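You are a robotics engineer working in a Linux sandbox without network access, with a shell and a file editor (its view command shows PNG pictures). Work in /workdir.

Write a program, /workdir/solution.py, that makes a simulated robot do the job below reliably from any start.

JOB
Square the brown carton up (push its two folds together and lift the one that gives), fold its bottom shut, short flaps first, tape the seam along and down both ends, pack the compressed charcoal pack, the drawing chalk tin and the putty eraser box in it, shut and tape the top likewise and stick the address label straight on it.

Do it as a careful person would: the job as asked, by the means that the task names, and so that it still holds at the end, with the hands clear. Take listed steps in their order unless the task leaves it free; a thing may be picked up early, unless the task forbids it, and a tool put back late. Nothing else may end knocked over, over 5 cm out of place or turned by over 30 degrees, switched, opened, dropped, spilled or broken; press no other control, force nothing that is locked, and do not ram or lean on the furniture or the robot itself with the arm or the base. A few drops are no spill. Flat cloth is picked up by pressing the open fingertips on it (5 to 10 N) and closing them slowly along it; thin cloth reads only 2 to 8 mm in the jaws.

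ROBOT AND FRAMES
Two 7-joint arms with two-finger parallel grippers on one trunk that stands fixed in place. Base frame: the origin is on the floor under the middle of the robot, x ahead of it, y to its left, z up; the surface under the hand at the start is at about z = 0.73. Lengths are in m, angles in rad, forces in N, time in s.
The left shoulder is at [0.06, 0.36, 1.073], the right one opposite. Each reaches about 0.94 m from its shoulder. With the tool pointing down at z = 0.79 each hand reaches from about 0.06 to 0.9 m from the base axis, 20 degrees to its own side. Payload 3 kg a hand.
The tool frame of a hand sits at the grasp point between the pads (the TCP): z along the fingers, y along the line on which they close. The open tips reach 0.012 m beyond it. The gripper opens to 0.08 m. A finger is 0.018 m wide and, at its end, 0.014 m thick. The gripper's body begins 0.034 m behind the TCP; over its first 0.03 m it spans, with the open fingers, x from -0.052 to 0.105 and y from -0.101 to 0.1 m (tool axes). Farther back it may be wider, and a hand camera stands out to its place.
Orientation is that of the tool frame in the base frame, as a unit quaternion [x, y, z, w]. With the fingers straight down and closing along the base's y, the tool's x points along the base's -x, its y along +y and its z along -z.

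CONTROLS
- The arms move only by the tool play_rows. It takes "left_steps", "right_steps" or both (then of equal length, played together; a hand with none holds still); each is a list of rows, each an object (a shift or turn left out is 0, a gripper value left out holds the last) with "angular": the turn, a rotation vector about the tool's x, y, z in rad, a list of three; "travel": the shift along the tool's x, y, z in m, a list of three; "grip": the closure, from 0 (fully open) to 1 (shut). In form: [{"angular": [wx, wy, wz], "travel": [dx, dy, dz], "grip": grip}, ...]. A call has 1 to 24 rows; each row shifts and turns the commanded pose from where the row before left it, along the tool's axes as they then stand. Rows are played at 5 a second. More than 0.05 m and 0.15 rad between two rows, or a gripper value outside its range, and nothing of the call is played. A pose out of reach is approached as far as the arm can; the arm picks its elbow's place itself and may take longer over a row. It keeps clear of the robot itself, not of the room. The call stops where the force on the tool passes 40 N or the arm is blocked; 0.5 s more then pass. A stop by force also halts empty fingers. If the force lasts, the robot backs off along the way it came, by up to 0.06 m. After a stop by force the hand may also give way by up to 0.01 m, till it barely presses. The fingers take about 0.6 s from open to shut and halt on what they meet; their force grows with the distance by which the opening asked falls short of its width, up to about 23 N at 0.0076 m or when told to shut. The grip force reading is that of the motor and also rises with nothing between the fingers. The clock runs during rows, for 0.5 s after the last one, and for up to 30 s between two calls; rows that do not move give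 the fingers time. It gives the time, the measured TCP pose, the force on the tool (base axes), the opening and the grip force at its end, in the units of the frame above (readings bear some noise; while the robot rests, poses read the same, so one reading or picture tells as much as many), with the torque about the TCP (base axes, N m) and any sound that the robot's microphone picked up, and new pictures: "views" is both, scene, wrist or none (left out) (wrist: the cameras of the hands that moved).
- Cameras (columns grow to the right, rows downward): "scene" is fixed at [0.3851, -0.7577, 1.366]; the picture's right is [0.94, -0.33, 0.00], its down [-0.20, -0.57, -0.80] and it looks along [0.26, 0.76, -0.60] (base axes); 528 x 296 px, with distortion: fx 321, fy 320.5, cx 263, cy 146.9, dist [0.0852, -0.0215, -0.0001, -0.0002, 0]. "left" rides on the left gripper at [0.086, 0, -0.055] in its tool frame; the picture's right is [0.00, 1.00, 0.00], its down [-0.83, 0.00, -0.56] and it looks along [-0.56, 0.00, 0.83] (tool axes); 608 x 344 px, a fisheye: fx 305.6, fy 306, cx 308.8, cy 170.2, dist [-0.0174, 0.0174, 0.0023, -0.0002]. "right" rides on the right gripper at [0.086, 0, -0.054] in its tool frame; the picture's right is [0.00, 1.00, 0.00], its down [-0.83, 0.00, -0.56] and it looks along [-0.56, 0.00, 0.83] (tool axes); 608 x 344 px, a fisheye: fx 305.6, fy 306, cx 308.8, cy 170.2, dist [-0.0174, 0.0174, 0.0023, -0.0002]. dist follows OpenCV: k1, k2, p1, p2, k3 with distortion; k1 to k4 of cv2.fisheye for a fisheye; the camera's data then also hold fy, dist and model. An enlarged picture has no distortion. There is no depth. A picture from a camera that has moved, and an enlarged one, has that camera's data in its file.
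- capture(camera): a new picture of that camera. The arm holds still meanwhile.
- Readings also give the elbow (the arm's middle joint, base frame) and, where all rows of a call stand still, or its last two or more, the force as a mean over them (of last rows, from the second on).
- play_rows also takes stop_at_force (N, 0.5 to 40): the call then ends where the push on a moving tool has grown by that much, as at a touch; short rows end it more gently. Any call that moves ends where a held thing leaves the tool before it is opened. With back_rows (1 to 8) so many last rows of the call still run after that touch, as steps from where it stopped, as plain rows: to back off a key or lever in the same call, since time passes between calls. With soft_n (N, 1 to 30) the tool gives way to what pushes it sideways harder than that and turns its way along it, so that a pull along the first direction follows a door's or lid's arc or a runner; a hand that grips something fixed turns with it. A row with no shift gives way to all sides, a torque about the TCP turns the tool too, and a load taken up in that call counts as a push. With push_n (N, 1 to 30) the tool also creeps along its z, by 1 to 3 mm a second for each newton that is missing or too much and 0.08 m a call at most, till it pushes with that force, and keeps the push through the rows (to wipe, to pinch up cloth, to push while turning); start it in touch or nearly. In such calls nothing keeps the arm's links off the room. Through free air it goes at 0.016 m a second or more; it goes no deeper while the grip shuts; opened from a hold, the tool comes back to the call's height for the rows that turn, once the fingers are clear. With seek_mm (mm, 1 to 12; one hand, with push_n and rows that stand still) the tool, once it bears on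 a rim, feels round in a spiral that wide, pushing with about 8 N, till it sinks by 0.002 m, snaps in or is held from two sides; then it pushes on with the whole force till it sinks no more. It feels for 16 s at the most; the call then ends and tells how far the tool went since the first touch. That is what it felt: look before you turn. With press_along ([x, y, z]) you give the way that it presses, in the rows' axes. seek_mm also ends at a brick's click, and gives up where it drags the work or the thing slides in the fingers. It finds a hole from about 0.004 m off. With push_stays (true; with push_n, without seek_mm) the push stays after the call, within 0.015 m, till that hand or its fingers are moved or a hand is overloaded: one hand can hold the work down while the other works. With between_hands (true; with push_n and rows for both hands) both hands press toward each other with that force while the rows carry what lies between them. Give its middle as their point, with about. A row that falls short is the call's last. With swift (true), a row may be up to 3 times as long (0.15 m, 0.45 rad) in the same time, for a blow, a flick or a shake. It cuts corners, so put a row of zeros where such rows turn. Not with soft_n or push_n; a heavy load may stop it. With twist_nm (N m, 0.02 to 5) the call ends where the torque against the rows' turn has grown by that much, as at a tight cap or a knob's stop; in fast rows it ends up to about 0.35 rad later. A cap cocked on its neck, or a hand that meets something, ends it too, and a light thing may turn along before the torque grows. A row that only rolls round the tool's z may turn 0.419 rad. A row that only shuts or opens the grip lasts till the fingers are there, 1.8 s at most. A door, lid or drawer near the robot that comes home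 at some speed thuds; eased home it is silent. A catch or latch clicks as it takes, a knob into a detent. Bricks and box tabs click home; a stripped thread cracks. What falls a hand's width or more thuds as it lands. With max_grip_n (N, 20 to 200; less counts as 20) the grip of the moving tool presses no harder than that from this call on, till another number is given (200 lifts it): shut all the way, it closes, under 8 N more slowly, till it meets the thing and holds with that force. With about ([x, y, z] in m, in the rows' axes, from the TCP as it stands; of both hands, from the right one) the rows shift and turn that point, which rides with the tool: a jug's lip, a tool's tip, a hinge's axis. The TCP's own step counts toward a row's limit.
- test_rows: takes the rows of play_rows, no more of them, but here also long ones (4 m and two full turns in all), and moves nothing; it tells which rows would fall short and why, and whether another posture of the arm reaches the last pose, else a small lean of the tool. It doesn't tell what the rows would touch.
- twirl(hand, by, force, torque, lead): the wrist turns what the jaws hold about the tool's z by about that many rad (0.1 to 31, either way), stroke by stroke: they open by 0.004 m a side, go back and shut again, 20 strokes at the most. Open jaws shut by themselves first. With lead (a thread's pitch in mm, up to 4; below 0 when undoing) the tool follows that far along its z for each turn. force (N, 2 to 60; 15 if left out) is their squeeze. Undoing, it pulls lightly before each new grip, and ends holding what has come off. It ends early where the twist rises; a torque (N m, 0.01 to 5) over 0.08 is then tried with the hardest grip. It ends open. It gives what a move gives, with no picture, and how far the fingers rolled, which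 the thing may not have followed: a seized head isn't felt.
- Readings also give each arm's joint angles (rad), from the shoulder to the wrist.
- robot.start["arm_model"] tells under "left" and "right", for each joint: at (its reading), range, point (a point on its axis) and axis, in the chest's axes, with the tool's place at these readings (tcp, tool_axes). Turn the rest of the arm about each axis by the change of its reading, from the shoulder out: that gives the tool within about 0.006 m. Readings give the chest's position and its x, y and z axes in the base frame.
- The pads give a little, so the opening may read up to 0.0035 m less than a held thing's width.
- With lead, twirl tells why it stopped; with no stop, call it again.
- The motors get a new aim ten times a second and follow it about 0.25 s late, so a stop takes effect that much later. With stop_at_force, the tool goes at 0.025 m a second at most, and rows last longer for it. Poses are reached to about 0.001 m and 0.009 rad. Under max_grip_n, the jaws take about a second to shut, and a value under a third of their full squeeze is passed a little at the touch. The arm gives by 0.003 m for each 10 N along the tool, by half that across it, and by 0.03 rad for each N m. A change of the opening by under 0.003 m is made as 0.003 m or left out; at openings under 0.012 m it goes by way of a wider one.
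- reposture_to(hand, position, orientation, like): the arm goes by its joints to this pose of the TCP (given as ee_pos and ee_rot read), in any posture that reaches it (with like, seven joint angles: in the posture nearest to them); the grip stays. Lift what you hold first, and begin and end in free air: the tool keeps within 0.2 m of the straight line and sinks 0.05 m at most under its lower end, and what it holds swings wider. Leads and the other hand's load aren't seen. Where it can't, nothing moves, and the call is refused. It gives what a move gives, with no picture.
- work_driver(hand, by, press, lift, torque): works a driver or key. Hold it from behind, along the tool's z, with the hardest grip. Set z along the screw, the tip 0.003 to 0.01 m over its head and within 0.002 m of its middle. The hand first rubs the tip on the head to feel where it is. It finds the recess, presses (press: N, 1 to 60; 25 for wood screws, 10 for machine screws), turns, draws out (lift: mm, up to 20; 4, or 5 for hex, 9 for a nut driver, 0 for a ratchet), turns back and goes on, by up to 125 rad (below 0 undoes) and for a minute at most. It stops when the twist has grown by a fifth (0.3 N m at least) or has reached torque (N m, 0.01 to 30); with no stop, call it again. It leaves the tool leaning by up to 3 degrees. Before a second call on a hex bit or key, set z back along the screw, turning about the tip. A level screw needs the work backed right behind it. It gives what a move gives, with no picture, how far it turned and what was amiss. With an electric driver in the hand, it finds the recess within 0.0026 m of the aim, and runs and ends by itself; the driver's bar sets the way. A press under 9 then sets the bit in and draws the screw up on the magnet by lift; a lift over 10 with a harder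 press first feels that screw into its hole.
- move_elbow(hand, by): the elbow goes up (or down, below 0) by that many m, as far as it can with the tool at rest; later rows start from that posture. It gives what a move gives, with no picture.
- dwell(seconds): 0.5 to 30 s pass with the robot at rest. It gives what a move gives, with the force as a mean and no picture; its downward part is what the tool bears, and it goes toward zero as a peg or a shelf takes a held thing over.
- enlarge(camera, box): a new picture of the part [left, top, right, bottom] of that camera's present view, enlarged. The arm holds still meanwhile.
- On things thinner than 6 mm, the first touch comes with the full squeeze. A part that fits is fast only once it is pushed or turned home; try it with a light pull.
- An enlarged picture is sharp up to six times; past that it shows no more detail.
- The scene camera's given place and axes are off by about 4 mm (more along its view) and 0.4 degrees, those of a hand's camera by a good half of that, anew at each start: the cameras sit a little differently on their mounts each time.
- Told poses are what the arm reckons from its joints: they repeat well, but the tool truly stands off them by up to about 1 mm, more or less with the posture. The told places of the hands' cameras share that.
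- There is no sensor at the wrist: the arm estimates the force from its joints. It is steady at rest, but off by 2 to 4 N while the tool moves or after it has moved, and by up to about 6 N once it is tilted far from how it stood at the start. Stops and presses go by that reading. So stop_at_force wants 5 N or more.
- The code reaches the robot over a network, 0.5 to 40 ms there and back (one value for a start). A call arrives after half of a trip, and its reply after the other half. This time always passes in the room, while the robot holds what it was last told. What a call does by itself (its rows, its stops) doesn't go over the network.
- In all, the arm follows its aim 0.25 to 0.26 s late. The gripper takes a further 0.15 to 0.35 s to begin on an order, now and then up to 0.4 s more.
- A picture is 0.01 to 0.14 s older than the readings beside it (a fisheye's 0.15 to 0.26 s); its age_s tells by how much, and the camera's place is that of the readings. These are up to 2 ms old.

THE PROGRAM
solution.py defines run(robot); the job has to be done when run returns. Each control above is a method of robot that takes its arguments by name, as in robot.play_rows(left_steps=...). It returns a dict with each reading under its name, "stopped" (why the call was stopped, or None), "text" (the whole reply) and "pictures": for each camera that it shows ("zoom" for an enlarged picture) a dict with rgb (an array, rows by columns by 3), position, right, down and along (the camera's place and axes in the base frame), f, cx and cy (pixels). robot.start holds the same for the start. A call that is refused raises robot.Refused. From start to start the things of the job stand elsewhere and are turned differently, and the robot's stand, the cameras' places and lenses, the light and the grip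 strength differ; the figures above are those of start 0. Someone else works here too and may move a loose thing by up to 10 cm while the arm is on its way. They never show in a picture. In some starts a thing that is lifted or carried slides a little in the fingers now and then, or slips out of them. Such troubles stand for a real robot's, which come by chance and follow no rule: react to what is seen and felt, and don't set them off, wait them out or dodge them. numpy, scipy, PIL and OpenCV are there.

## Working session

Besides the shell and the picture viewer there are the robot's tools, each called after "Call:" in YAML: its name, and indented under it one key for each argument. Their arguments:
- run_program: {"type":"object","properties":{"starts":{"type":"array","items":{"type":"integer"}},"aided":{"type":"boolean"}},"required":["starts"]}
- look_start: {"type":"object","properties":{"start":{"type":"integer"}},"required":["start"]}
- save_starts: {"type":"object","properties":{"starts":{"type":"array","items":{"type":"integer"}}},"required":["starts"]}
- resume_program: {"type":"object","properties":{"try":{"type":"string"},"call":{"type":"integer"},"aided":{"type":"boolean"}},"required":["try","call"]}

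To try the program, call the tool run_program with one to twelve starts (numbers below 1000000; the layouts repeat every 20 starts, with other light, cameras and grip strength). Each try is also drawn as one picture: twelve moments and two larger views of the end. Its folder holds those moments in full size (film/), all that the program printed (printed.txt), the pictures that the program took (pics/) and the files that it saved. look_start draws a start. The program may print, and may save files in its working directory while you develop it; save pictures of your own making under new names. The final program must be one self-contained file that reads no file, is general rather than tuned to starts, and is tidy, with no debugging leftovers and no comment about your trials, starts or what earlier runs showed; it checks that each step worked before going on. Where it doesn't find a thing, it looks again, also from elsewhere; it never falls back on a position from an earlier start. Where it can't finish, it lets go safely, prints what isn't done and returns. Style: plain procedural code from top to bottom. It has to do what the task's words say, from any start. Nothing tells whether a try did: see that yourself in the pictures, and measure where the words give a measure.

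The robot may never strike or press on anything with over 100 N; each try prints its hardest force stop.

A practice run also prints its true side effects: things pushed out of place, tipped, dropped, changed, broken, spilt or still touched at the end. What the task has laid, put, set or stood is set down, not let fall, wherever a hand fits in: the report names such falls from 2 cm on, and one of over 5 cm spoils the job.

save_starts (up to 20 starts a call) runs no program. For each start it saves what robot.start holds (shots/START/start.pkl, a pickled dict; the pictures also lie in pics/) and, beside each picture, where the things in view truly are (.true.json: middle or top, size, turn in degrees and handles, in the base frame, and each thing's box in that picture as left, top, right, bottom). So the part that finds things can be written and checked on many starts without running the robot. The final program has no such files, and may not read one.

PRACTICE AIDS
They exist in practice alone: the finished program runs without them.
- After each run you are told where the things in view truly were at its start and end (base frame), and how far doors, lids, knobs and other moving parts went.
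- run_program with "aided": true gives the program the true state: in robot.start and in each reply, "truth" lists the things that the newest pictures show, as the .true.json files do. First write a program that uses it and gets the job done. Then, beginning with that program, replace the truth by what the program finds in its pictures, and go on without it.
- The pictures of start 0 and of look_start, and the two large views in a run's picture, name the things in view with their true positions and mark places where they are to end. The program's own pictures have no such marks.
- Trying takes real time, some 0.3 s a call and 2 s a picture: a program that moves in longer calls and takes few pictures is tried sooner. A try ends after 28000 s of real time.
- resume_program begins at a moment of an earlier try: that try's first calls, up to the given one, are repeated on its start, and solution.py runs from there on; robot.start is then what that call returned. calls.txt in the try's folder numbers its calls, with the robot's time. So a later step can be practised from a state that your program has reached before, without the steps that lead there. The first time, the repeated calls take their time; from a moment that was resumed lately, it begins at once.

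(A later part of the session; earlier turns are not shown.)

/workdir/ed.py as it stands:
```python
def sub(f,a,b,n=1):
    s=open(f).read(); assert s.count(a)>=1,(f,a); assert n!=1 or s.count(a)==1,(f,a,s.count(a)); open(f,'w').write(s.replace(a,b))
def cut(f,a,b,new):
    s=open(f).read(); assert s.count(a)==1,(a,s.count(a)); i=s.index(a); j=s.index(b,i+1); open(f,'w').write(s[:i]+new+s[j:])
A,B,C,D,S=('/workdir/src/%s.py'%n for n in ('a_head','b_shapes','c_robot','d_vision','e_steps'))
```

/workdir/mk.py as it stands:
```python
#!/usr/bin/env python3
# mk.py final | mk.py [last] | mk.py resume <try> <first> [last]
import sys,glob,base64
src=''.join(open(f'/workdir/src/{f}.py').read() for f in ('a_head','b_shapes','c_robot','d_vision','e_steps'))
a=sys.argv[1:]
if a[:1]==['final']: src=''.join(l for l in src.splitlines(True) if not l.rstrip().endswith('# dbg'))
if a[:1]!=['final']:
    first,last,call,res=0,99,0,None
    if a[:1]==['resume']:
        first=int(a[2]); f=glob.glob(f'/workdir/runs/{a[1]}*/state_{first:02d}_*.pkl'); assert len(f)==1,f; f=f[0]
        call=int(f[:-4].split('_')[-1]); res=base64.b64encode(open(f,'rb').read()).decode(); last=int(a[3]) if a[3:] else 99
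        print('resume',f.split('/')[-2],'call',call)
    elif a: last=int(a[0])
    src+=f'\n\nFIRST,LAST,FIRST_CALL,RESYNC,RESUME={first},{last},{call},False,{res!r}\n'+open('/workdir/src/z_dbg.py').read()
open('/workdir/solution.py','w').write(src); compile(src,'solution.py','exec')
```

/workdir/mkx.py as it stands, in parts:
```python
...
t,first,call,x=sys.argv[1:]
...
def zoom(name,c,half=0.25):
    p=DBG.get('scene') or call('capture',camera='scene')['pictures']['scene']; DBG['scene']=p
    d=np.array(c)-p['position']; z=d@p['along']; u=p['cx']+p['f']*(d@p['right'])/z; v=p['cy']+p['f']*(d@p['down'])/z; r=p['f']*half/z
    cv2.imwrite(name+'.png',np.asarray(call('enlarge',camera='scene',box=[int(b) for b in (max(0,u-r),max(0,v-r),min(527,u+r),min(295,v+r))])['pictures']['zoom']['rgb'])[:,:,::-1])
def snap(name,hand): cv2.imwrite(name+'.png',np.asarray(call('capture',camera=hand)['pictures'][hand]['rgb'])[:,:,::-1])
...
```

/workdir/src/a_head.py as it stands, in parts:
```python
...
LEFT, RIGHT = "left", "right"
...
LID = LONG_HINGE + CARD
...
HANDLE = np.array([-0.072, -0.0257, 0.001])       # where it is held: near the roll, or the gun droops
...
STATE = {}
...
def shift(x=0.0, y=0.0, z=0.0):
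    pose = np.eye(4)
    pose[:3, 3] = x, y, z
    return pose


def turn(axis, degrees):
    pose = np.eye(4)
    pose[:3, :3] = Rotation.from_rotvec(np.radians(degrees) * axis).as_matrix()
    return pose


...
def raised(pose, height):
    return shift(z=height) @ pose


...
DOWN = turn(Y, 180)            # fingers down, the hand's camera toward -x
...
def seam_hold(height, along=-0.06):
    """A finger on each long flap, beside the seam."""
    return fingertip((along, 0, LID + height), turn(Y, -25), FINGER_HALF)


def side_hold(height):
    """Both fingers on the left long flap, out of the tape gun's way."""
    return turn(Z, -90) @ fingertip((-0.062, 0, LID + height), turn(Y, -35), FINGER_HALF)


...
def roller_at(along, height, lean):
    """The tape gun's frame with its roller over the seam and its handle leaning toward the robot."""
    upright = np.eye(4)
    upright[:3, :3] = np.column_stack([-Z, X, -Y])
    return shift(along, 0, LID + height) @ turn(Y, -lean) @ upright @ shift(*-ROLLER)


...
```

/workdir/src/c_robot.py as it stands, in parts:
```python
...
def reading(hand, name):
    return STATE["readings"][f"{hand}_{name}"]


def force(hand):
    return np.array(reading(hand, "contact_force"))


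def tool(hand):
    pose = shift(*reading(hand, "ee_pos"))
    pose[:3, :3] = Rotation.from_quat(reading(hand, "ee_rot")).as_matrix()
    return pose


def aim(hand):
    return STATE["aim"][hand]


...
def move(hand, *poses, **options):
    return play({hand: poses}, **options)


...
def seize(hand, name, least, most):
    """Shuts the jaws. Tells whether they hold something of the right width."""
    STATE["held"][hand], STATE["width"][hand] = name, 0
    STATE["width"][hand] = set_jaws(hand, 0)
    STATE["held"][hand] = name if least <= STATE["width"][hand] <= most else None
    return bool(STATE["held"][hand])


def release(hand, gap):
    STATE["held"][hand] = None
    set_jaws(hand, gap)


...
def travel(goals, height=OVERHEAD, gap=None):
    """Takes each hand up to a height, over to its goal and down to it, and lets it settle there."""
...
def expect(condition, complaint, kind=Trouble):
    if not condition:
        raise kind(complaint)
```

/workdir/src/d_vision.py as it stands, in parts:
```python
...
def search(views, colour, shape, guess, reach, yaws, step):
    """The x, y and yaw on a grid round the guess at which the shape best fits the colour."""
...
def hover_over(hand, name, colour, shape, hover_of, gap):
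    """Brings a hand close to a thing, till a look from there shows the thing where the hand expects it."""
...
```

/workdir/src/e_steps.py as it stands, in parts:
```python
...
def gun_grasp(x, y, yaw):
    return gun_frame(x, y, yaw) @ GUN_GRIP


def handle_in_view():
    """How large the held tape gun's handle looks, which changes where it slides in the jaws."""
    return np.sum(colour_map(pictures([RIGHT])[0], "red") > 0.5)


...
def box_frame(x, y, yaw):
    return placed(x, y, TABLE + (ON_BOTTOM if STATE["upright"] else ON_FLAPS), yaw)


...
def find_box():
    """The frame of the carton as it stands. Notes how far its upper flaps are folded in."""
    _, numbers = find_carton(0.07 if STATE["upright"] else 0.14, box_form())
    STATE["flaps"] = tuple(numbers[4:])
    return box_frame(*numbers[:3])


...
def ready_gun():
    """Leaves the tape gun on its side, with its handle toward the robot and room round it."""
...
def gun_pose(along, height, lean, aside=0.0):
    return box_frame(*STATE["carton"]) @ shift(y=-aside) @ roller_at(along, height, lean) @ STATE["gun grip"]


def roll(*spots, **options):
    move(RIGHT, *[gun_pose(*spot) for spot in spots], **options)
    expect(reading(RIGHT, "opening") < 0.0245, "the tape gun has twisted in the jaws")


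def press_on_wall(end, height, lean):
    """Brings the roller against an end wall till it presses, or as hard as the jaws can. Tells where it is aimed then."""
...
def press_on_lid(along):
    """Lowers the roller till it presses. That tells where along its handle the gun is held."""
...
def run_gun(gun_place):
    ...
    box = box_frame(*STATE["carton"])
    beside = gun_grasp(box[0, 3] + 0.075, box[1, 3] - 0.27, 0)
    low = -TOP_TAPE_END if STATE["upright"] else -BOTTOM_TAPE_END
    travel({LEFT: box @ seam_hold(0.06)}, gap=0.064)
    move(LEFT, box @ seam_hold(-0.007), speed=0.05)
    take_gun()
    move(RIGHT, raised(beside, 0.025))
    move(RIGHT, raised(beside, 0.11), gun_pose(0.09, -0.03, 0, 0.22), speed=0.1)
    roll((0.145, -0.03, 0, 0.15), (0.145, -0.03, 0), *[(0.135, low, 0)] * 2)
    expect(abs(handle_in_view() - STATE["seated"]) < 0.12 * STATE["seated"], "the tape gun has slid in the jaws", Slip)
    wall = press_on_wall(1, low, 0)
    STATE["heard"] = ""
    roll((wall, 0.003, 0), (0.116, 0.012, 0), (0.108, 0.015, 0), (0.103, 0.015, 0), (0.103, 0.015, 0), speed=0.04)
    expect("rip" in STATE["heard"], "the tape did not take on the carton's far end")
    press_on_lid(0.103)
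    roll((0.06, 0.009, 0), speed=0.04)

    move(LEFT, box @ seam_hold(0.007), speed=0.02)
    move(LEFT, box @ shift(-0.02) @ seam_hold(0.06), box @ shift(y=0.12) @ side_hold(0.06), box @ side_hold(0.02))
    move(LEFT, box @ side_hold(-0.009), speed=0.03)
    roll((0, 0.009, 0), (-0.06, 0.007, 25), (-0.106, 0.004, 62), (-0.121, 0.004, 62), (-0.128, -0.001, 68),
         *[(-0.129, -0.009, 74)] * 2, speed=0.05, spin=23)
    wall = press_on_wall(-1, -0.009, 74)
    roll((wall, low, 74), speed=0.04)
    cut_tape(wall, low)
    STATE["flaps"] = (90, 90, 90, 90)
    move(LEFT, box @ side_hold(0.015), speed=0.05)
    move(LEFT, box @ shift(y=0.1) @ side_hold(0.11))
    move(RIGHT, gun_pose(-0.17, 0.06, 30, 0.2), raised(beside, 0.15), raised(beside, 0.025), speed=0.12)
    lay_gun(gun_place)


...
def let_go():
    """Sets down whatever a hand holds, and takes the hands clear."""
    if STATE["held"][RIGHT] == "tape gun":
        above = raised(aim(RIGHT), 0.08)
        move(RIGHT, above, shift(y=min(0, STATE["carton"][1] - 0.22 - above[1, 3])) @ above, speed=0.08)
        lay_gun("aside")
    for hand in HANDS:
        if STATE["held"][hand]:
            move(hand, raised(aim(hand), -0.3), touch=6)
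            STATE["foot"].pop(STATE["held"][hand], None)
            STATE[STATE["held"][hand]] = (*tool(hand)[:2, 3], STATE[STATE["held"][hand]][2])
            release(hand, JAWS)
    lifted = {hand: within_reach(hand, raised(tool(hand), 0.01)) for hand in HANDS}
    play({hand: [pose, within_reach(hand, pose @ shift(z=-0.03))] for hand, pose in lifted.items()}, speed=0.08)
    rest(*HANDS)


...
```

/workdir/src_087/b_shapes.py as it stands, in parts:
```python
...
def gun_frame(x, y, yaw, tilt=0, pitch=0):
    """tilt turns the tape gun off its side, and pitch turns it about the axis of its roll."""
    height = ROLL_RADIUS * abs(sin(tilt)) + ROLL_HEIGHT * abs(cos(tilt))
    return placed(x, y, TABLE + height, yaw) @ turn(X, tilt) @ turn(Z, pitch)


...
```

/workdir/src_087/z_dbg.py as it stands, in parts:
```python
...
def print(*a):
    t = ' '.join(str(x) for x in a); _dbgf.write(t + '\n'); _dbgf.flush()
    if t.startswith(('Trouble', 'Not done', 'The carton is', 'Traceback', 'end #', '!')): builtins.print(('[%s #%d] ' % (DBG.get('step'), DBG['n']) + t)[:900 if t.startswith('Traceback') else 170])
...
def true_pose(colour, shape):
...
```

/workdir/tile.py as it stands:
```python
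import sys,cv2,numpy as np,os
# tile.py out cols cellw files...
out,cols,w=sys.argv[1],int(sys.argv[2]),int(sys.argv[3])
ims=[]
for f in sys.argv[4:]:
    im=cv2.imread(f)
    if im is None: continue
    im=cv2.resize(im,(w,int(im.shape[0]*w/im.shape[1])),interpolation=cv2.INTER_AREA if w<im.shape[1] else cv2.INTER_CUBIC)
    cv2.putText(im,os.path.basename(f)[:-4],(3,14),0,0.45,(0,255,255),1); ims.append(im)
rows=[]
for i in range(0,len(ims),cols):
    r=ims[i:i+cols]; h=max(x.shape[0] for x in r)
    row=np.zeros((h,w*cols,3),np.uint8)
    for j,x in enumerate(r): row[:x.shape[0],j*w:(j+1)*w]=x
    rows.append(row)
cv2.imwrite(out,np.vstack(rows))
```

View /workdir/v/a.png

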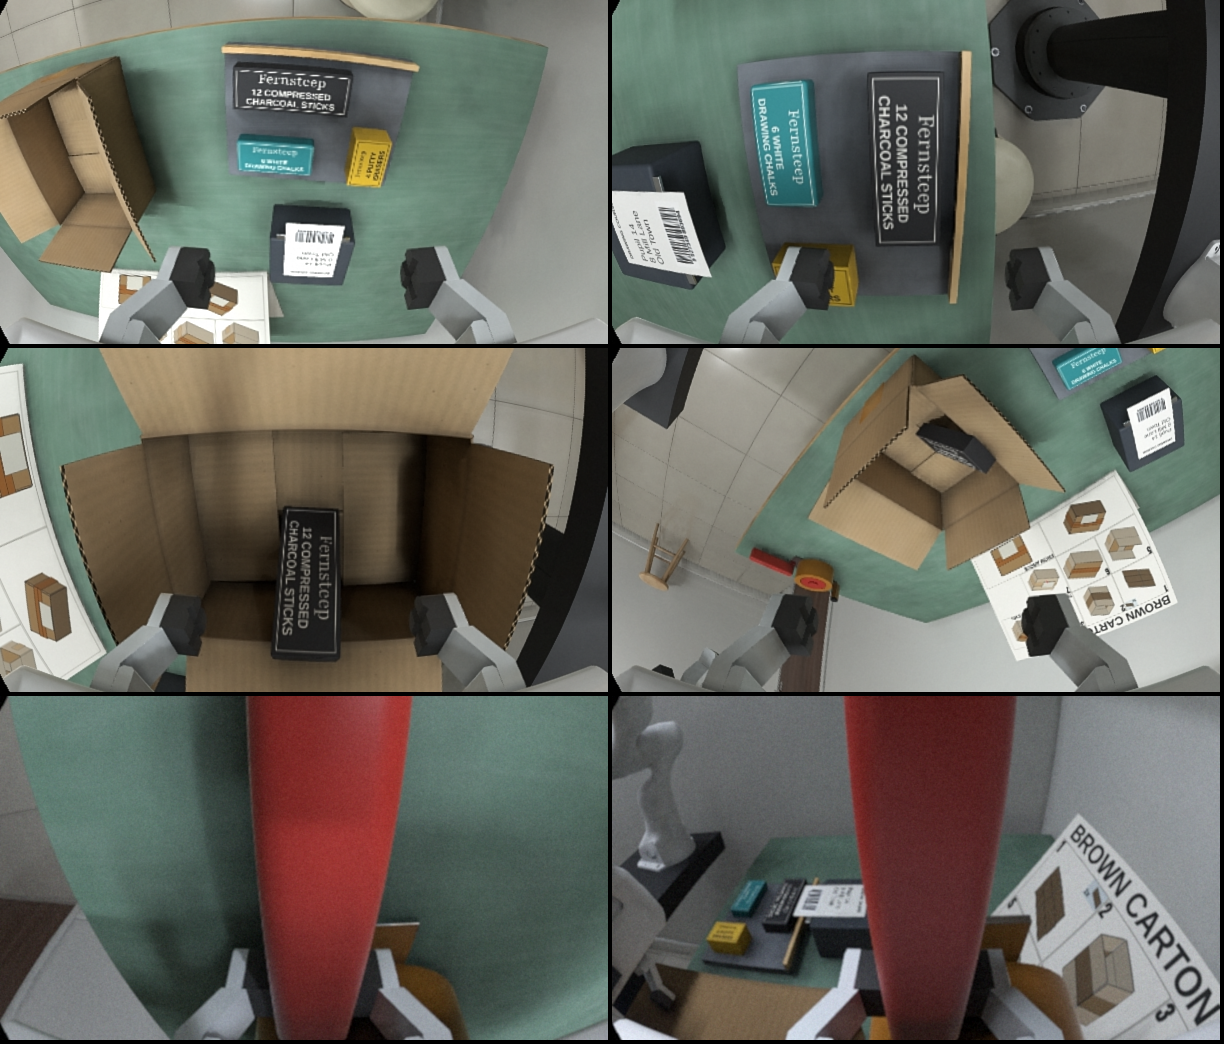

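```bash
cd /workdir && python3 - <<'E'
import glob,re,numpy as np,collections
for f in sorted(glob.glob('runs/*/dbg.txt')):
    L=open(f).read().split('\n'); out=[]
    idx=[i for i,l in enumerate(L) if l.startswith('== ')]
    for a,b in zip(idx,idx[1:]+[len(L)]):
        if ' pack the' in L[a]:
            box=[l for l in L[a:b] if 'brown upri' in l]; fits=[l for l in L[a:b] if re.match(r'  fit \d+ (print|teal|yellow)',l)]
            if not box or not fits: continue
            g=lambda l:np.array([float(x) for x in re.search(r'\((\S+) (\S+) (\S+)\)',l).groups()])
            d=g(fits[-1])-g(box[-1]); e=re.search(r'err (\S+) (\S+) (\S+)',fits[-1])
            if e: d=d[:2]*1000-np.array([float(x) for x in e.groups()[:2]]); out.append('%4.0f,%3.0f q%s'%(*d,re.search(r'q(\S+)',fits[-1])[1]))
    if out: print(f[5:-8],' | '.join(out))
M=collections.defaultdict(list)
for f in sorted(glob.glob('runs/10[34]*/log.txt')+glob.glob('runs/099*/log.txt')):
    seen={}
    for l in open(f):
        m=re.search(r'L\[[^]]*\] F\[[^]]*\] o\S+ E\[([^]]*)\]',l)
        if m:
            e=[float(x) for x in m[1].split()]; k=re.sub(r':\d+','',l.split()[3]); seen[k]=max(seen.get(k,-1),e[1])
    for k,v in seen.items(): M[k].append(v)
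for k,v in M.items():
    if max(v)>0.38: print(k,sorted(v)[::-1][:14])
E
grep -h "Trouble" runs/*/dbg.txt | sed 's/row [0-9]*//' | cut -c1-90 | sort | uniq -c | sort -rn
```

```text
099_start1008   -1,  4 q1.00 |    0,  5 q1.00 |   -2,  4 q0.68
099_start1015   -1,  1 q1.00 |    1,  1 q1.00 |    0,  1 q0.68
099_start1030    1,  4 q1.00 |    2,  5 q1.00 |    0,  6 q0.68
099_start36   -1,  1 q1.00 |    1,  3 q1.00 |    1,  5 q0.66
099_start66    1,  5 q0.95 |    3,  6 q0.95 |    1,  8 q0.65
099_start75    0,  6 q1.00 |    1,  3 q1.00 |    1,  5 q0.71
104_start105    1,  5 q1.00 |   -1,  4 q1.00 |    1,  2 q0.71
104_start106    3, 41 q0.39
104_start36    0,  3 q1.00 |    1,  2 q1.00 |    0,  5 q0.65
104_start72   -0,  3 q1.00 |   -0,  1 q1.00 |   -1,  3 q0.68
104_start75   -0,  5 q1.00 |    0,  4 q0.98 |    1,  6 q0.66
straighten<travel [0.46, 0.44, 0.44, 0.43, 0.43, 0.42, 0.42, 0.42, 0.42, 0.41, 0.41, 0.41, 0.41, 0.4]
run_gun<tape_seam [0.46, 0.44, 0.44, 0.42, 0.42, 0.41, 0.41, 0.41, 0.41, 0.41, 0.41, 0.4, 0.4, 0.4]
let_go<<module> [0.46, 0.45, 0.35, 0.33, 0.33, 0.33, 0.32, 0.32, 0.28, 0.24, 0.18, 0.17, 0.17]
     32 Trouble: the tape gun has slid in the jaws
     21 Trouble: the tape does not cover the seam and both ends
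     13 Trouble: stopped in  (left hand): the arm was blocked; the commanded pose is now the measu
     10 Trouble: the charcoal pack does not come into the jaws
     10 Trouble: stopped in  (left hand): the arm was blocked (forearm on something outside); the 
      5 Trouble: the tape did not take on the carton's far end
      5 Trouble: stopped in  (right hand): the held thing left the tool; the commanded pose is now
      4 Trouble: the tape gun slipped out of the jaws
      4 Trouble while letting go: stopped in  (left hand): the arm was blocked (forearm on somethi
      3 Trouble: the tape does not cover the seam and its end
      3 Trouble: the charcoal pack is not to be seen
      3 Trouble: the carton is not seen as it should be
      3 Trouble: the address label is not to be seen
      3 Trouble: stopped in  (left hand): the force on the tool passed its limit at 40 N (the read
      2 Trouble: the hand met something over the charcoal pack
      2 Trouble: stopped in  (right hand): the force on the tool passed its limit at 40 N (the rea
      2 Trouble: stopped in  (left hand): the held thing left the tool; the commanded pose is now 
      2 Trouble: stopped in  (left hand): the force on the tool passed its limit at 48 N (the read
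      2 Trouble: stopped in  (left hand): the force on the tool passed its limit at 41 N (the read
      2 Trouble: a hand met something beside the flat carton
      2 Trouble while letting go: stopped in  (right hand): the held thing left the tool; the comm
      1 Trouble: the tape gun is not to be seen
      1 Trouble: the tape gun has twisted in the jaws
      1 Trouble: the roller does not meet the carton
      1 Trouble: the charcoal pack is not seen in the carton
      1 Trouble: stopped in  (right hand): the force on the tool passed its limit at 50 N (the rea
      1 Trouble: stopped in  (right hand): the force on the tool passed its limit at 44 N (the rea
      1 Trouble: stopped in  (left hand): the force on the tool passed its limit at 54 N (the read
      1 Trouble: stopped in  (left hand): the force on the tool passed its limit at 43 N (the read
      1 Trouble: a pose is out of reach
      1 Trouble while letting go: a pose is out of reach
```

```bash
cd /workdir && python3 - <<'E'
import glob,re,numpy as np,collections
for f in sorted(glob.glob('runs/*/dbg.txt')):
    L=open(f).read().split('\n'); out=[]
    idx=[i for i,l in enumerate(L) if l.startswith('== ')]
    for a,b in zip(idx,idx[1:]+[len(L)]):
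        if ' pack the' in L[a] and not f[5:8] in ('099','104'):
            box=[l for l in L[a:b] if 'brown upri' in l]; fits=[l for l in L[a:b] if re.match(r'  fit \d+ (print|teal|yellow)',l)]
            if not box or not fits: continue
            g=lambda l:np.array([float(x) for x in re.search(r'\((\S+) (\S+) (\S+)\)',l).groups()])
            d=(g(fits[-1])-g(box[-1]))[:2]*1000
            out.append('%4.0f,%3.0f q%s'%(*d,re.search(r'q(\S+)',fits[-1])[1]))
    if out: print(f[5:-8],' | '.join(out))
E
for r in 104_start105 104_start36 104_start72 104_start75; do grep -E "run_gun" runs/$r/log.txt | grep " L\[" | sed -E 's/^([0-9]+) .*run_gun:([0-9]+).* (L\[[^]]*\]).*(E\[[^]]*\]).*/\1 \2 \3 \4/' | tail -8; echo; done
```

```text
364 1210 L[0.5631, -0.1724, 0.9015] E[0.25 0.19 1.27]
365 1211 L[0.5639, -0.1735, 0.8397] E[0.26 0.17 1.24]
390 1224 L[0.5636, -0.1725, 0.8477] E[0.26 0.17 1.25]
391 1225 L[0.6215, 0.0013, 0.9026] E[0.34 0.46 1.2 ]
419 1210 L[0.5612, -0.1709, 0.8995] E[0.25 0.19 1.27]
420 1211 L[0.563, -0.1728, 0.8393] E[0.26 0.17 1.24]
441 1224 L[0.5634, -0.172, 0.8485] E[0.26 0.17 1.25]
442 1225 L[0.6208, 0.0022, 0.9023] E[0.34 0.44 1.22]

202 1234 L[0.6171, -0.0593, 1.0311] E[0.32 0.4  1.27]
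402 1210 L[0.5635, -0.223, 0.899] E[0.25 0.16 1.24]
403 1211 L[0.5655, -0.2253, 0.8396] E[0.26 0.14 1.21]
423 1224 L[0.5658, -0.224, 0.8488] E[0.26 0.14 1.21]
424 1225 L[0.6231, -0.1626, 0.8615] E[0.38 0.32 1.15]
425 1226 L[0.6235, -0.1627, 0.8395] E[0.38 0.31 1.13]
435 1233 L[0.6222, -0.1634, 0.8563] E[0.38 0.32 1.14]
436 1234 L[0.6226, -0.064, 0.952] E[0.35 0.41 1.21]

174 1234 L[0.6196, -0.0652, 1.0309] E[0.32 0.4  1.27]
360 1210 L[0.5629, -0.2255, 0.9008] E[0.25 0.15 1.24]
361 1211 L[0.5625, -0.2264, 0.8397] E[0.26 0.14 1.21]
384 1224 L[0.5621, -0.2253, 0.8486] E[0.26 0.14 1.21]
385 1225 L[0.6204, -0.1639, 0.8616] E[0.38 0.32 1.15]
386 1226 L[0.6208, -0.1635, 0.8395] E[0.38 0.31 1.14]
400 1233 L[0.6197, -0.1646, 0.8572] E[0.38 0.31 1.15]
401 1234 L[0.6197, -0.0648, 0.9522] E[0.35 0.41 1.22]

165 1234 L[0.6226, -0.0647, 1.0302] E[0.32 0.4  1.27]
347 1210 L[0.5618, -0.2244, 0.9016] E[0.25 0.16 1.24]
348 1211 L[0.5637, -0.226, 0.8398] E[0.26 0.14 1.21]
367 1224 L[0.5639, -0.2247, 0.8475] E[0.26 0.14 1.21]
368 1225 L[0.6224, -0.1632, 0.8611] E[0.38 0.32 1.15]
369 1226 L[0.6217, -0.1644, 0.8398] E[0.38 0.31 1.13]
380 1233 L[0.621, -0.1641, 0.8556] E[0.37 0.32 1.14]
381 1234 L[0.6227, -0.0645, 0.9511] E[0.35 0.41 1.21]
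```

```bash
cd /workdir && python3 - <<'E'
from ed import *
sub(S,"box @ shift(y=0.12) @ side_hold(0.06), box @ side_hold(0.02))","box @ side_hold(0.06), box @ side_hold(0.02))")
sub(S,'''    move(LEFT, box @ shift(y=0.1) @ side_hold(0.11))
''','''    move(LEFT, box @ side_hold(0.11))
''')
sub(S,'''    """Sets down whatever a hand holds, and takes the hands clear."""
''','''    """Sets down whatever a hand holds, and takes the hands clear."""
    if reading(LEFT, "elbow")[1] > 0.41:
        call("move_elbow", hand=LEFT, by=0.08)
''')
E
cat > x.py <<'E'
def trial(name, hx, tilt, lean, nudge=0):
    box = box_frame(*STATE["carton"])
    G = shift(hx, *HANDLE[1:]) @ turn(Y, tilt) @ DOWN
    found = hover_over(RIGHT, "tape gun", "red", gun_shape, lambda *gun: raised(gun_grasp(*gun), 0.17), 0.056)
    F = gun_frame(*found)
    move(RIGHT, raised(F @ shift(-nudge) @ G, 0.055))
    move(RIGHT, F @ shift(-nudge) @ G, touch=12)
    if nudge: move(RIGHT, F @ shift(0.002) @ G, speed=0.02)
    seize(RIGHT, "tape gun", 0.017, 0.027)
    t = call('capture', camera=RIGHT)
    tp = true_pose('red', None)
    print(name, 'open', reading(RIGHT, 'opening'), 'tcp in gun', (np.linalg.inv(gun_frame(*tp)) @ tool(RIGHT))[:3, 3] if tp else None)
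    STATE["gun grip"] = G
    move(RIGHT, raised(aim(RIGHT), 0.025), speed=0.08)
    beside = gun_frame(box[0, 3] + 0.075, box[1, 3] - 0.27, 0) @ G
    move(RIGHT, raised(beside, 0.025))
    move(RIGHT, raised(beside, 0.11), gun_pose(0.09, -0.03, 0, 0.22), speed=0.1)
    low = -0.054
    move(RIGHT, *[gun_pose(*s) for s in ((0.145, -0.03, 0, 0.15), (0.145, -0.03, lean), *[(0.135, low, lean)] * 2)])
    idle = reading(RIGHT, "moment")[1]; f0 = force(RIGHT)[0]
    lever = (roller_at(0, 0, lean) @ G)[2, 3] - LID
    out = []
    for along in np.arange(0.122, 0.107, -0.002):
        move(RIGHT, *[gun_pose(along, low, lean)] * 2, speed=0.03)
        out.append('%.1f/%.0f' % ((idle - reading(RIGHT, "moment")[1]) / lever, reading(RIGHT, 'opening') * 1e4))
    print('   ', ' '.join(out))
    zoom('z_' + name, box[:3, 3] + (0.1, 0, 0.08), 0.2)
    STATE['heard'] = ''
    move(RIGHT, gun_pose(0.15, low, lean), gun_pose(0.15, -0.03, 0), gun_pose(0.145, -0.03, 0, 0.15), gun_pose(0.09, -0.03, 0, 0.22), raised(beside, 0.11), raised(beside, 0.025), speed=0.1)
    print('    heard', re.findall('heard: .*', STATE['heard']))
    g = gun_frame(*STATE["place"]["aside"]) @ G
    move(RIGHT, raised(g, 0.025)); move(RIGHT, raised(g, -0.001), touch=10); release(RIGHT, 0.056)
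    STATE["tape gun"] = STATE["place"]["aside"]
    move(RIGHT, raised(g, 0.17))
def experiment():
    box = find_box(); ready_gun()
    travel({LEFT: box @ seam_hold(0.06)}, gap=0.064)
    move(LEFT, box @ seam_hold(-0.007), speed=0.05)
    trial('base', -0.072, 0, 0)
    trial('lean', -0.072, 0, 15)
    trial('back', -0.072, -10, 0)
    trial('rim', -0.064, 0, 0, 0.006)
    trial('rimfw', -0.067, 8, 0, 0.006)
E
python3 mkx.py 104_start107 7 126 x.py
```

```text
(no output)
```

Call:
resume_program:
  try: "104_start107"
  call: 126
  aided: true

```text
start 107: the program ran to its end; ended at 463 s after 137 calls; force stops 0; side effects: parcel back bottom is still touched; parcel front bottom is still touched; picture: runs/105_start107/film.png
truly, at the start (base frame, m): brown carton middle [0.543, -0.155, 0.732], turned -90.0 degrees; compressed charcoal pack middle [0.552, 0.13, 0.76], turned -90.0 degrees; brown carton inside top [0.503, -0.155, 0.813], turned -90.0 degrees; drawing chalk tin middle [0.462, 0.145, 0.759], turned -90.0 degrees; putty eraser box middle [0.472, 0.03, 0.765], turned 0.0 degrees; address label middle [0.66, 0.09, 0.805], turned -90.0 degrees; label feeder middle [0.686, 0.09, 0.767], turned -90.0 degrees; order board middle [0.507, 0.1, 0.746], turned -90.0 degrees; brown carton back wall middle [0.543, -0.315, 0.741], turned to 178.0 degrees (shut 90.0, open 0.0); brown carton back bottom flap middle [0.457, -0.315, 0.741], turned to 0.0 degrees (shut 90.0, open 0.0); brown carton right bottom flap middle [0.461, -0.345, 0.735], turned to -0.0 degrees (shut 90.0, open 0.0); brown carton back top flap middle [0.629, -0.315, 0.741], turned to 0.0 degrees (shut 90.0, open 0.0); brown carton front bottom flap middle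 [0.457, -0.155, 0.732], turned to 0.0 degrees (shut 90.0, open 0.0); brown carton left wall middle [0.543, -0.125, 0.738], turned to 2.0 degrees (shut 90.0, open 0.0); brown carton left bottom flap middle [0.461, -0.125, 0.738], turned to 0.0 degrees (shut 90.0, open 0.0); brown carton front top flap middle [0.629, -0.155, 0.732], turned to 0.0 degrees (shut 90.0, open 0.0)
truly, at the end (base frame, m): brown carton middle [0.619, -0.301, 0.856], turned 0.0 degrees; compressed charcoal pack middle [0.552, 0.13, 0.76], turned -90.0 degrees; drawing chalk tin middle [0.462, 0.145, 0.759], turned -90.0 degrees; putty eraser box middle [0.472, 0.03, 0.765], turned 0.0 degrees; address label middle [0.66, 0.09, 0.805], turned -90.0 degrees; brown carton left bottom flap middle [0.551, -0.22, 0.898], turned to 89.7 degrees (shut 90.0, open 0.0); brown carton front bottom flap middle [0.619, -0.26, 0.903], turned to 89.1 degrees (shut 90.0, open 0.0); brown carton back bottom flap middle [0.625, -0.178, 0.902], turned to 89.7 degrees (shut 90.0, open 0.0); brown carton left wall middle [0.51, -0.219, 0.856], turned to 87.7 degrees (shut 90.0, open 0.0); brown carton back wall middle [0.624, -0.137, 0.856], turned to 92.3 degrees (shut 90.0, open 0.0); brown carton right bottom flap middle [0.693, -0.217, 0.898], turned to 89.7 degrees (shut 90.0, open 0.0); brown carton left top flap middle [0.51, -0.219, 0.774], turned to -0.0 degrees (shut 90.0, open 0.0); brown carton front top flap middle [0.619, -0.3, 0.77], turned to 0.6 degrees (shut 90.0, open 0.0); brown carton right wall middle [0.734, -0.218, 0.856], turned to 87.7 degrees (shut 90.0, open 0.0); brown carton back top flap middle [0.624, -0.137, 0.77], turned to 0.6 degrees (shut 90.0, open 0.0); red tape gun middle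 [0.572, -0.749, 0.759], turned 0.0 degrees
truly, parts that move: brown carton back wall turns from 90 (shut) to 0 (open) degrees: 178 at the start, 45 to 178 on the way, 92.3 at the end; brown carton back bottom flap turns from 90 (shut) to 0 (open) degrees: 0 at the start, -2.5 to 90 on the way, 89.7 at the end; brown carton right bottom flap turns from 90 (shut) to 0 (open) degrees: -0 at the start, -0 to 147.4 on the way, 89.7 at the end; brown carton back top flap turns from 90 (shut) to 0 (open) degrees: 0 at the start, 0 to 1.1 on the way, 0.6 at the end; brown carton front bottom flap turns from 90 (shut) to 0 (open) degrees: 0 at the start, -0.2 to 90 on the way, 89.1 at the end; brown carton left wall turns from 90 (shut) to 0 (open) degrees: 2 at the start, 2 to 135 on the way, 87.7 at the end; brown carton left bottom flap turns from 90 (shut) to 0 (open) degrees: 0 at the start, 0 to 147.2 on the way, 89.7 at the end; brown carton front top flap turns from 90 (shut) to 0 (open) degrees: 0 at the start, 0 to 1.2 on the way, 0.6 at the end
  fit 128 brown stan q0.88 (0.623 -0.219 -1.0) [88 52 56 88 88] err 0.4 0.4 -1.0 bbf=52 fbf=53 lbf=89 lw=88 rbf=89
  fit 133 red gun_ q1.00 (0.606 -0.738 0.1) err 3.4 2.7 0.1 
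  fit 137 red gun_ q1.00 (0.607 -0.738 0.2) 
base open 0.0219 tcp in gun [-0.068 -0.027  0.001]
    2.5/219 3.1/219 3.3/219 3.7/222 3.7/225 3.8/225 4.0/228 4.0/228
   #155 zoom:1662 2.29 times; it has an f, cx and cy of its own
    heard []
  fit 163 red gun_ q1.00 (0.607 -0.738 0.3) err 4.7 2.7 0.3 
lean open 0.0219 tcp in gun [-0.068 -0.026  0.   ]
    3.8/222 4.2/222 4.4/225 4.8/228 4.7/231 4.5/234 4.5/234 4.3/237
   #180 zoom:1662 2.29 times; it has an f, cx and cy of its own
    heard []
  fit 188 red gun_ q1.00 (0.608 -0.737 0.6) err 4.3 2.4 0.6 
back open 0.0219 tcp in gun [-0.068 -0.026  0.001]
    -0.5/219 1.4/219 2.9/219 3.3/222 3.6/222 3.8/225 4.1/225 3.8/228
   #205 zoom:1662 2.29 times; it has an f, cx and cy of its own
    heard []
  fit 213 red gun_ q1.00 (0.607 -0.738 0.6) err 4.1 2.6 0.6 
rim open 0.0222 tcp in gun [-0.063 -0.026  0.001]
    1.8/219 2.5/219 3.4/219 3.8/222 3.8/222 3.8/225 3.7/228 3.5/228
   #231 zoom:1662 2.29 times; it has an f, cx and cy of its own
    heard []
  fit 239 red gun_ q1.00 (0.610 -0.736 0.5) err 3.8 2.2 0.5 
rimfw open 0.0219 tcp in gun [-0.067 -0.026  0.001]
    2.2/219 3.5/219 3.7/222 3.8/222 3.4/225 4.2/225 4.4/228 4.5/231
   #257 zoom:1662 2.29 times; it has an f, cx and cy of its own
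    heard []
end #263 t463 cpu 2
```

```bash
cd /workdir && python3 tile.py v/a.png 3 420 runs/105_start107/z_{base,lean,back,rim,rimfw}.png; for r in 104_start75 104_start36 104_start105 104_start106 104_start107; do echo $r; grep -E "roll:" runs/$r/log.txt | head -19 | sed -E 's/^([0-9]+) t[0-9]+ play roll:[0-9]+<([a-z_]+):[0-9]+ \| R(\[[^]]*\]) F(\[[^]]*\]) (o[0-9.]+).*\| ?(.*)$/\1 \2 \3 \4 \5 \6/' | head -11; done
```

```text
104_start75
141 run_gun [0.7931, -0.2213, 1.0282] [-1.6, -0.6, -2.2] o0.0220 
143 press_on_wall [0.7773, -0.2218, 1.0285] [3.4, 0.0, -2.6] o0.0220 
144 press_on_wall [0.7754, -0.222, 1.0288] [1.4, -0.5, -2.5] o0.0224 
145 press_on_wall [0.7734, -0.222, 1.029] [2.1, -1.7, -2.6] o0.0224 
146 press_on_wall [0.7708, -0.2221, 1.0287] [3.5, -2.2, -1.7] o0.0228 
147 run_gun [0.7611, -0.2217, 1.0967] [-0.2, -0.1, -3.0] o0.0220 heard: rip
148 press_on_lid [0.761, -0.2216, 1.0945] [-1.1, -0.9, 0.7] o0.0220 
149 press_on_lid [0.761, -0.2215, 1.0944] [-0.5, -1.1, 4.9] o0.0220 heard: rip
150 run_gun [0.7174, -0.2209, 1.0942] [0.6, -0.6, 4.6] o0.0220 heard: rip
154 run_gun [0.4832, -0.2217, 1.0746] [-0.3, 1.0, 9.7] o0.0232 heard: rip, rip, rip, rip
155 run_gun [0.332, -0.2224, 0.9777] [-2.2, -1.1, -1.1] o0.0220 heard: rip, rip, rip
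104_start36
141 run_gun [0.7956, -0.215, 1.0292] [-3.9, 0.7, -4.9] o0.0221 
143 press_on_wall [0.7793, -0.2155, 1.0294] [1.1, -1.9, -6.5] o0.0221 
144 press_on_wall [0.7773, -0.2158, 1.0291] [3.3, 0.4, -6.3] o0.0221 
145 press_on_wall [0.7752, -0.2158, 1.0289] [3.2, 0.9, -6.9] o0.0224 
146 press_on_wall [0.773, -0.2162, 1.029] [3.7, -0.5, -7.1] o0.0226 
147 run_gun [0.7633, -0.2158, 1.0972] [-1.8, -0.5, -6.4] o0.0221 
175 run_gun [0.7851, -0.215, 1.0299] [-2.0, -2.1, -5.9] o0.0221 
177 press_on_wall [0.7687, -0.216, 1.0297] [1.7, 0.1, -6.1] o0.0221 
178 press_on_wall [0.7674, -0.2156, 1.0298] [1.5, -0.4, -5.8] o0.0221 
179 press_on_wall [0.765, -0.216, 1.0295] [2.1, 0.2, -6.6] o0.0226 
180 press_on_wall [0.7628, -0.2162, 1.0299] [3.4, 0.7, -7.3] o0.0226 
104_start105
146 run_gun [0.7921, -0.1712, 1.0312] [0.5, -3.7, -0.5] o0.0220 
148 press_on_wall [0.7759, -0.1718, 1.0315] [6.2, -2.7, 0.2] o0.0220 heard: rip
149 press_on_wall [0.7746, -0.1717, 1.0316] [6.4, -2.4, -0.9] o0.0220 
150 run_gun [0.7603, -0.1712, 1.1] [0.2, -3.0, -2.0] o0.0220 heard: rip
151 press_on_lid [0.76, -0.1712, 1.0972] [-0.2, -4.6, -0.4] o0.0220 
152 press_on_lid [0.76, -0.1712, 1.0955] [-0.5, -5.0, 0.6] o0.0220 
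153 press_on_lid [0.7598, -0.1712, 1.0938] [-0.7, -4.2, 0.6] o0.0220 
154 press_on_lid [0.7597, -0.1709, 1.0923] [-0.9, -4.4, 1.5] o0.0220 
155 press_on_lid [0.7595, -0.171, 1.0905] [-1.1, -4.0, 2.0] o0.0220 
156 press_on_lid [0.7598, -0.1715, 1.0898] [-0.8, -3.6, 2.1] o0.0220 
157 press_on_lid [0.7601, -0.1714, 1.0893] [-0.6, -3.8, 5.8] o0.0220 
104_start106
145 run_gun [0.789, -0.2148, 1.0284] [1.2, -0.2, -4.9] o0.0218 
147 press_on_wall [0.7737, -0.215, 1.0291] [6.7, -0.1, -4.8] o0.0218 
148 run_gun [0.7571, -0.215, 1.0971] [1.7, 0.7, -4.8] o0.0218 heard: rip
149 press_on_lid [0.7569, -0.2147, 1.0939] [0.5, 0.3, -3.9] o0.0218 
150 press_on_lid [0.7568, -0.2148, 1.0929] [0.7, 0.7, -2.8] o0.0218 
151 press_on_lid [0.7568, -0.2149, 1.0914] [1.9, 0.1, -2.0] o0.0218 
152 press_on_lid [0.7568, -0.2147, 1.0912] [2.5, 0.0, 1.6] o0.0218 heard: rip
153 run_gun [0.7135, -0.2158, 1.0915] [2.6, -1.5, 2.8] o0.0218 heard: rip
157 run_gun [0.4813, -0.2196, 1.0744] [3.4, -0.3, 11.3] o0.0221 heard: rip, rip, rip
158 run_gun [0.331, -0.2229, 0.9782] [1.1, -0.5, -4.9] o0.0218 heard: rip, rip, rip
159 press_on_wall [0.3401, -0.2222, 0.9772] [-7.2, -1.4, -4.8] o0.0218 heard: rip
104_start107
145 run_gun [0.7949, -0.2181, 1.0289] [-7.1, -1.9, -8.7] o0.0219 
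147 press_on_wall [0.7789, -0.2181, 1.0291] [-4.2, -0.8, -7.9] o0.0219 
148 press_on_wall [0.7764, -0.2177, 1.0288] [-3.3, -0.4, -8.8] o0.0219 
149 press_on_wall [0.7745, -0.2182, 1.029] [-2.5, 0.1, -8.9] o0.0222 
150 press_on_wall [0.7724, -0.2179, 1.0293] [-2.2, -0.4, -9.2] o0.0222 
151 run_gun [0.763, -0.2177, 1.0976] [-5.9, -2.3, -7.7] o0.0219 
181 run_gun [0.7857, -0.2175, 1.0285] [-5.5, -0.7, -8.8] o0.0219 
183 press_on_wall [0.7694, -0.2172, 1.0286] [-1.6, -0.9, -9.4] o0.0219 
184 press_on_wall [0.7678, -0.2176, 1.0289] [-2.2, -0.8, -10.0] o0.0222 
185 press_on_wall [0.7659, -0.2171, 1.0292] [-2.2, -1.7, -9.7] o0.0222 
186 press_on_wall [0.7642, -0.2175, 1.0292] [-2.1, -1.1, -9.4] o0.0225 
```

View /workdir/v/a.png

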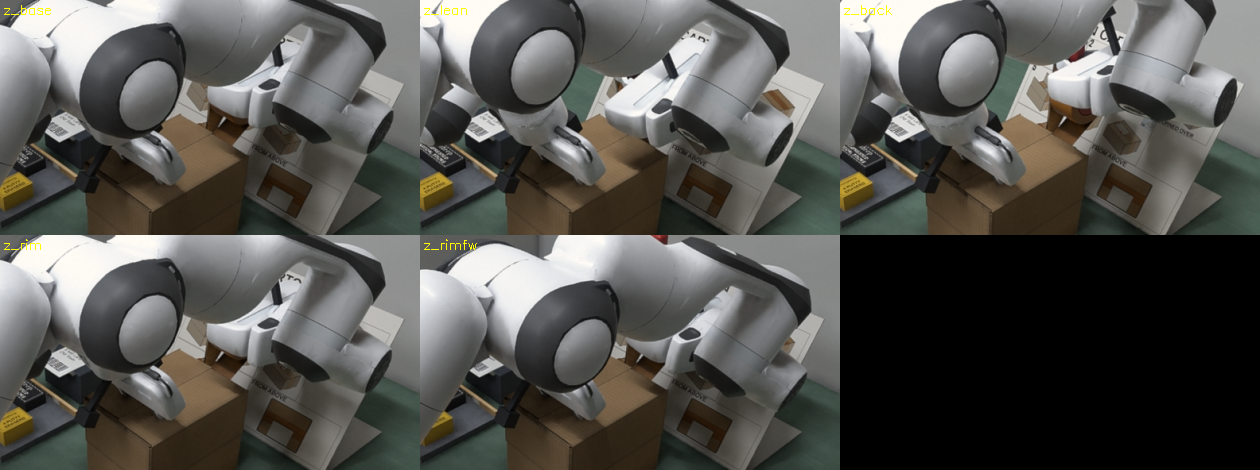

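```bash
cd /workdir && python3 - <<'E'
s=open('x.py').read()
s=s.replace("def trial(name, hx, tilt, lean, nudge=0):","def trial(name, hx, tilt, lean, nudge=0, last=0.107):")
s=s.replace("np.arange(0.122, 0.107, -0.002)","np.arange(0.122, last, -0.004)")
s=s.replace("""    zoom('z_' + name, box[:3, 3] + (0.1, 0, 0.08), 0.2)
    STATE['heard'] = ''
""","""    snap('z_' + name, RIGHT)
    STATE['heard'] = ''
    low = -0.025
    move(RIGHT, gun_pose(along, low, lean), speed=0.04)
    print('    rolled', re.findall('heard: .*', STATE['heard']), '%.1f/%.0f' % ((idle - reading(RIGHT, "moment")[1]) / lever, reading(RIGHT, 'opening') * 1e4))
    move(RIGHT, gun_pose(0.135, low, lean), speed=0.04); print('    free', reading(RIGHT, 'opening'))
    STATE['heard'] = ''
""")
s=s[:s.index("    trial('base'")]+"""    trial('lean', -0.072, 0, 12, 0, 0.113)
    trial('base', -0.072, 0, 0, 0, 0.08)
    trial('rim', -0.064, 0, 0, 0.006, 0.08)
"""
open('x.py','w').write(s)
E
python3 mkx.py 104_start107 7 126 x.py
```

```text
(no output)
```

Call:
resume_program:
  try: "104_start107"
  call: 126

```text
start 107: the program ran to its end; ended at 395 s after 92 calls; force stops 0; side effects: parcel back bottom is still touched; parcel front bottom is still touched; picture: runs/106_start107/film.png
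truly, at the start (base frame, m): brown carton middle [0.543, -0.155, 0.732], turned -90.0 degrees; compressed charcoal pack middle [0.552, 0.13, 0.76], turned -90.0 degrees; brown carton inside top [0.503, -0.155, 0.813], turned -90.0 degrees; drawing chalk tin middle [0.462, 0.145, 0.759], turned -90.0 degrees; putty eraser box middle [0.472, 0.03, 0.765], turned 0.0 degrees; address label middle [0.66, 0.09, 0.805], turned -90.0 degrees; label feeder middle [0.686, 0.09, 0.767], turned -90.0 degrees; order board middle [0.507, 0.1, 0.746], turned -90.0 degrees; brown carton back wall middle [0.543, -0.315, 0.741], turned to 178.0 degrees (shut 90.0, open 0.0); brown carton back bottom flap middle [0.457, -0.315, 0.741], turned to 0.0 degrees (shut 90.0, open 0.0); brown carton right bottom flap middle [0.461, -0.345, 0.735], turned to -0.0 degrees (shut 90.0, open 0.0); brown carton back top flap middle [0.629, -0.315, 0.741], turned to 0.0 degrees (shut 90.0, open 0.0); brown carton front bottom flap middle [0.457, -0.155, 0.732], turned to 0.0 degrees (shut 90.0, open 0.0); brown carton left wall middle [0.543, -0.125, 0.738], turned to 2.0 degrees (shut 90.0, open 0.0); brown carton left bottom flap middle [0.461, -0.125, 0.738], turned to 0.0 degrees (shut 90.0, open 0.0); brown carton front top flap middle [0.629, -0.155, 0.732], turned to 0.0 degrees (shut 90.0, open 0.0)
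truly, at the end (base frame, m): brown carton middle [0.619, -0.301, 0.856], turned 0.0 degrees; compressed charcoal pack middle [0.552, 0.13, 0.76], turned -90.0 degrees; drawing chalk tin middle [0.462, 0.145, 0.759], turned -90.0 degrees; putty eraser box middle [0.472, 0.03, 0.765], turned 0.0 degrees; address label middle [0.66, 0.09, 0.805], turned -90.0 degrees; brown carton left bottom flap middle [0.55, -0.221, 0.898], turned to 89.7 degrees (shut 90.0, open 0.0); brown carton front bottom flap middle [0.618, -0.26, 0.903], turned to 88.8 degrees (shut 90.0, open 0.0); brown carton back bottom flap middle [0.624, -0.178, 0.903], turned to 89.1 degrees (shut 90.0, open 0.0); brown carton left wall middle [0.51, -0.22, 0.856], turned to 87.6 degrees (shut 90.0, open 0.0); brown carton back wall middle [0.624, -0.137, 0.856], turned to 92.4 degrees (shut 90.0, open 0.0); brown carton right bottom flap middle [0.693, -0.217, 0.898], turned to 89.7 degrees (shut 90.0, open 0.0); brown carton left top flap middle [0.51, -0.22, 0.774], turned to -0.0 degrees (shut 90.0, open 0.0); brown carton front top flap middle [0.619, -0.3, 0.77], turned to 0.8 degrees (shut 90.0, open 0.0); red tape gun middle [0.574, -0.748, 0.759], turned -1.0 degrees; brown carton right wall middle [0.733, -0.218, 0.856], turned to 87.6 degrees (shut 90.0, open 0.0); brown carton back top flap middle [0.624, -0.137, 0.77], turned to 0.4 degrees (shut 90.0, open 0.0)
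truly, parts that move: brown carton back wall turns from 90 (shut) to 0 (open) degrees: 178 at the start, 92 to 178 on the way, 92.4 at the end; brown carton back bottom flap turns from 90 (shut) to 0 (open) degrees: 0 at the start, 0 to 89.6 on the way, 89.1 at the end; brown carton right bottom flap turns from 90 (shut) to 0 (open) degrees: -0 at the start, -0 to 89.7 on the way, 89.7 at the end; brown carton back top flap turns from 90 (shut) to 0 (open) degrees: 0 at the start, 0 to 1.1 on the way, 0.4 at the end; brown carton front bottom flap turns from 90 (shut) to 0 (open) degrees: 0 at the start, 0 to 89.2 on the way, 88.8 at the end; brown carton left wall turns from 90 (shut) to 0 (open) degrees: 2 at the start, 2 to 88 on the way, 87.6 at the end; brown carton left bottom flap turns from 90 (shut) to 0 (open) degrees: 0 at the start, 0 to 89.7 on the way, 89.7 at the end; brown carton front top flap turns from 90 (shut) to 0 (open) degrees: 0 at the start, 0 to 1.2 on the way, 0.8 at the end
  fit 128 brown stan q0.89 (0.623 -0.219 -1.0) [ 88  52  56 147  88] 
  fit 133 red gun_ q1.00 (0.606 -0.738 0.1) 
  fit 137 red gun_ q1.00 (0.606 -0.738 0.3) 
lean open 0.0219 tcp in gun None
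    2.3/219 4.2/222 4.4/225
   #150 trial:1693 heard: rip
    rolled ['heard: rip'] 3.2/225
    free 0.0219
   #152 trial:1697 heard: snap
    heard ['heard: snaptime: 291.5']
  fit 159 red gun_ q1.00 (0.607 -0.737 0.5) 
base open 0.0219 tcp in gun None
   #170 trial:1687 heard: rip
    1.8/219 3.5/219 3.6/225 3.8/228 4.0/231 3.9/237 3.7/240 4.2/246 4.2/249 4.5/255 4.9/258
   #180 trial:1693 heard: rip
    rolled ['heard: rip'] 4.1/261
    free 0.0219
   #182 trial:1697 heard: snap
    heard ['heard: snaptime: 339.6']
  fit 189 red gun_ q1.00 (0.612 -0.736 0.7) 
rim open 0.0222 tcp in gun None
    -0.5/219 0.6/219 3.4/219 3.3/222 3.2/225 3.4/231 4.4/234 4.5/237 4.5/240 5.5/243 5.5/246
   #211 trial:1693 heard: rip
    rolled ['heard: rip'] 5.3/249
    free 0.0219
   #213 trial:1697 heard: snap
    heard ['heard: snaptime: 388.2']
end #218 t395 cpu 2
```

```bash
cd /workdir && python3 - <<'E'
from ed import *
cut(S,'''    roll((0.145, -0.03, 0, 0.15), (0.145, -0.03, 0), *[(0.135, low, 0)] * 2)''','''    press_on_lid(0.103)''','''    roll((0.145, -0.03, 0, 0.15), (0.145, -0.03, 11), *[(0.135, low, 11)] * 2)
    expect(abs(handle_in_view() - STATE["seated"]) < 0.12 * STATE["seated"], "the tape gun has slid in the jaws", Slip)
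    STATE["heard"] = ""
    wall = press_on_wall(1, low, 11)
    wall -= 0.007 * (wall < 0.115)      # weak jaws press hardest while they keep yielding
    roll((wall, 0.003, 11), (wall, 0.015, 8), (0.103, 0.015, 0), (0.103, 0.015, 0), speed=0.04, spin=20)
    expect("rip" in STATE["heard"], "the tape did not take on the carton's far end")
''')
E
python3 mk.py resume 104_start107 7
```

```text
resume 104_start107 call 126
```

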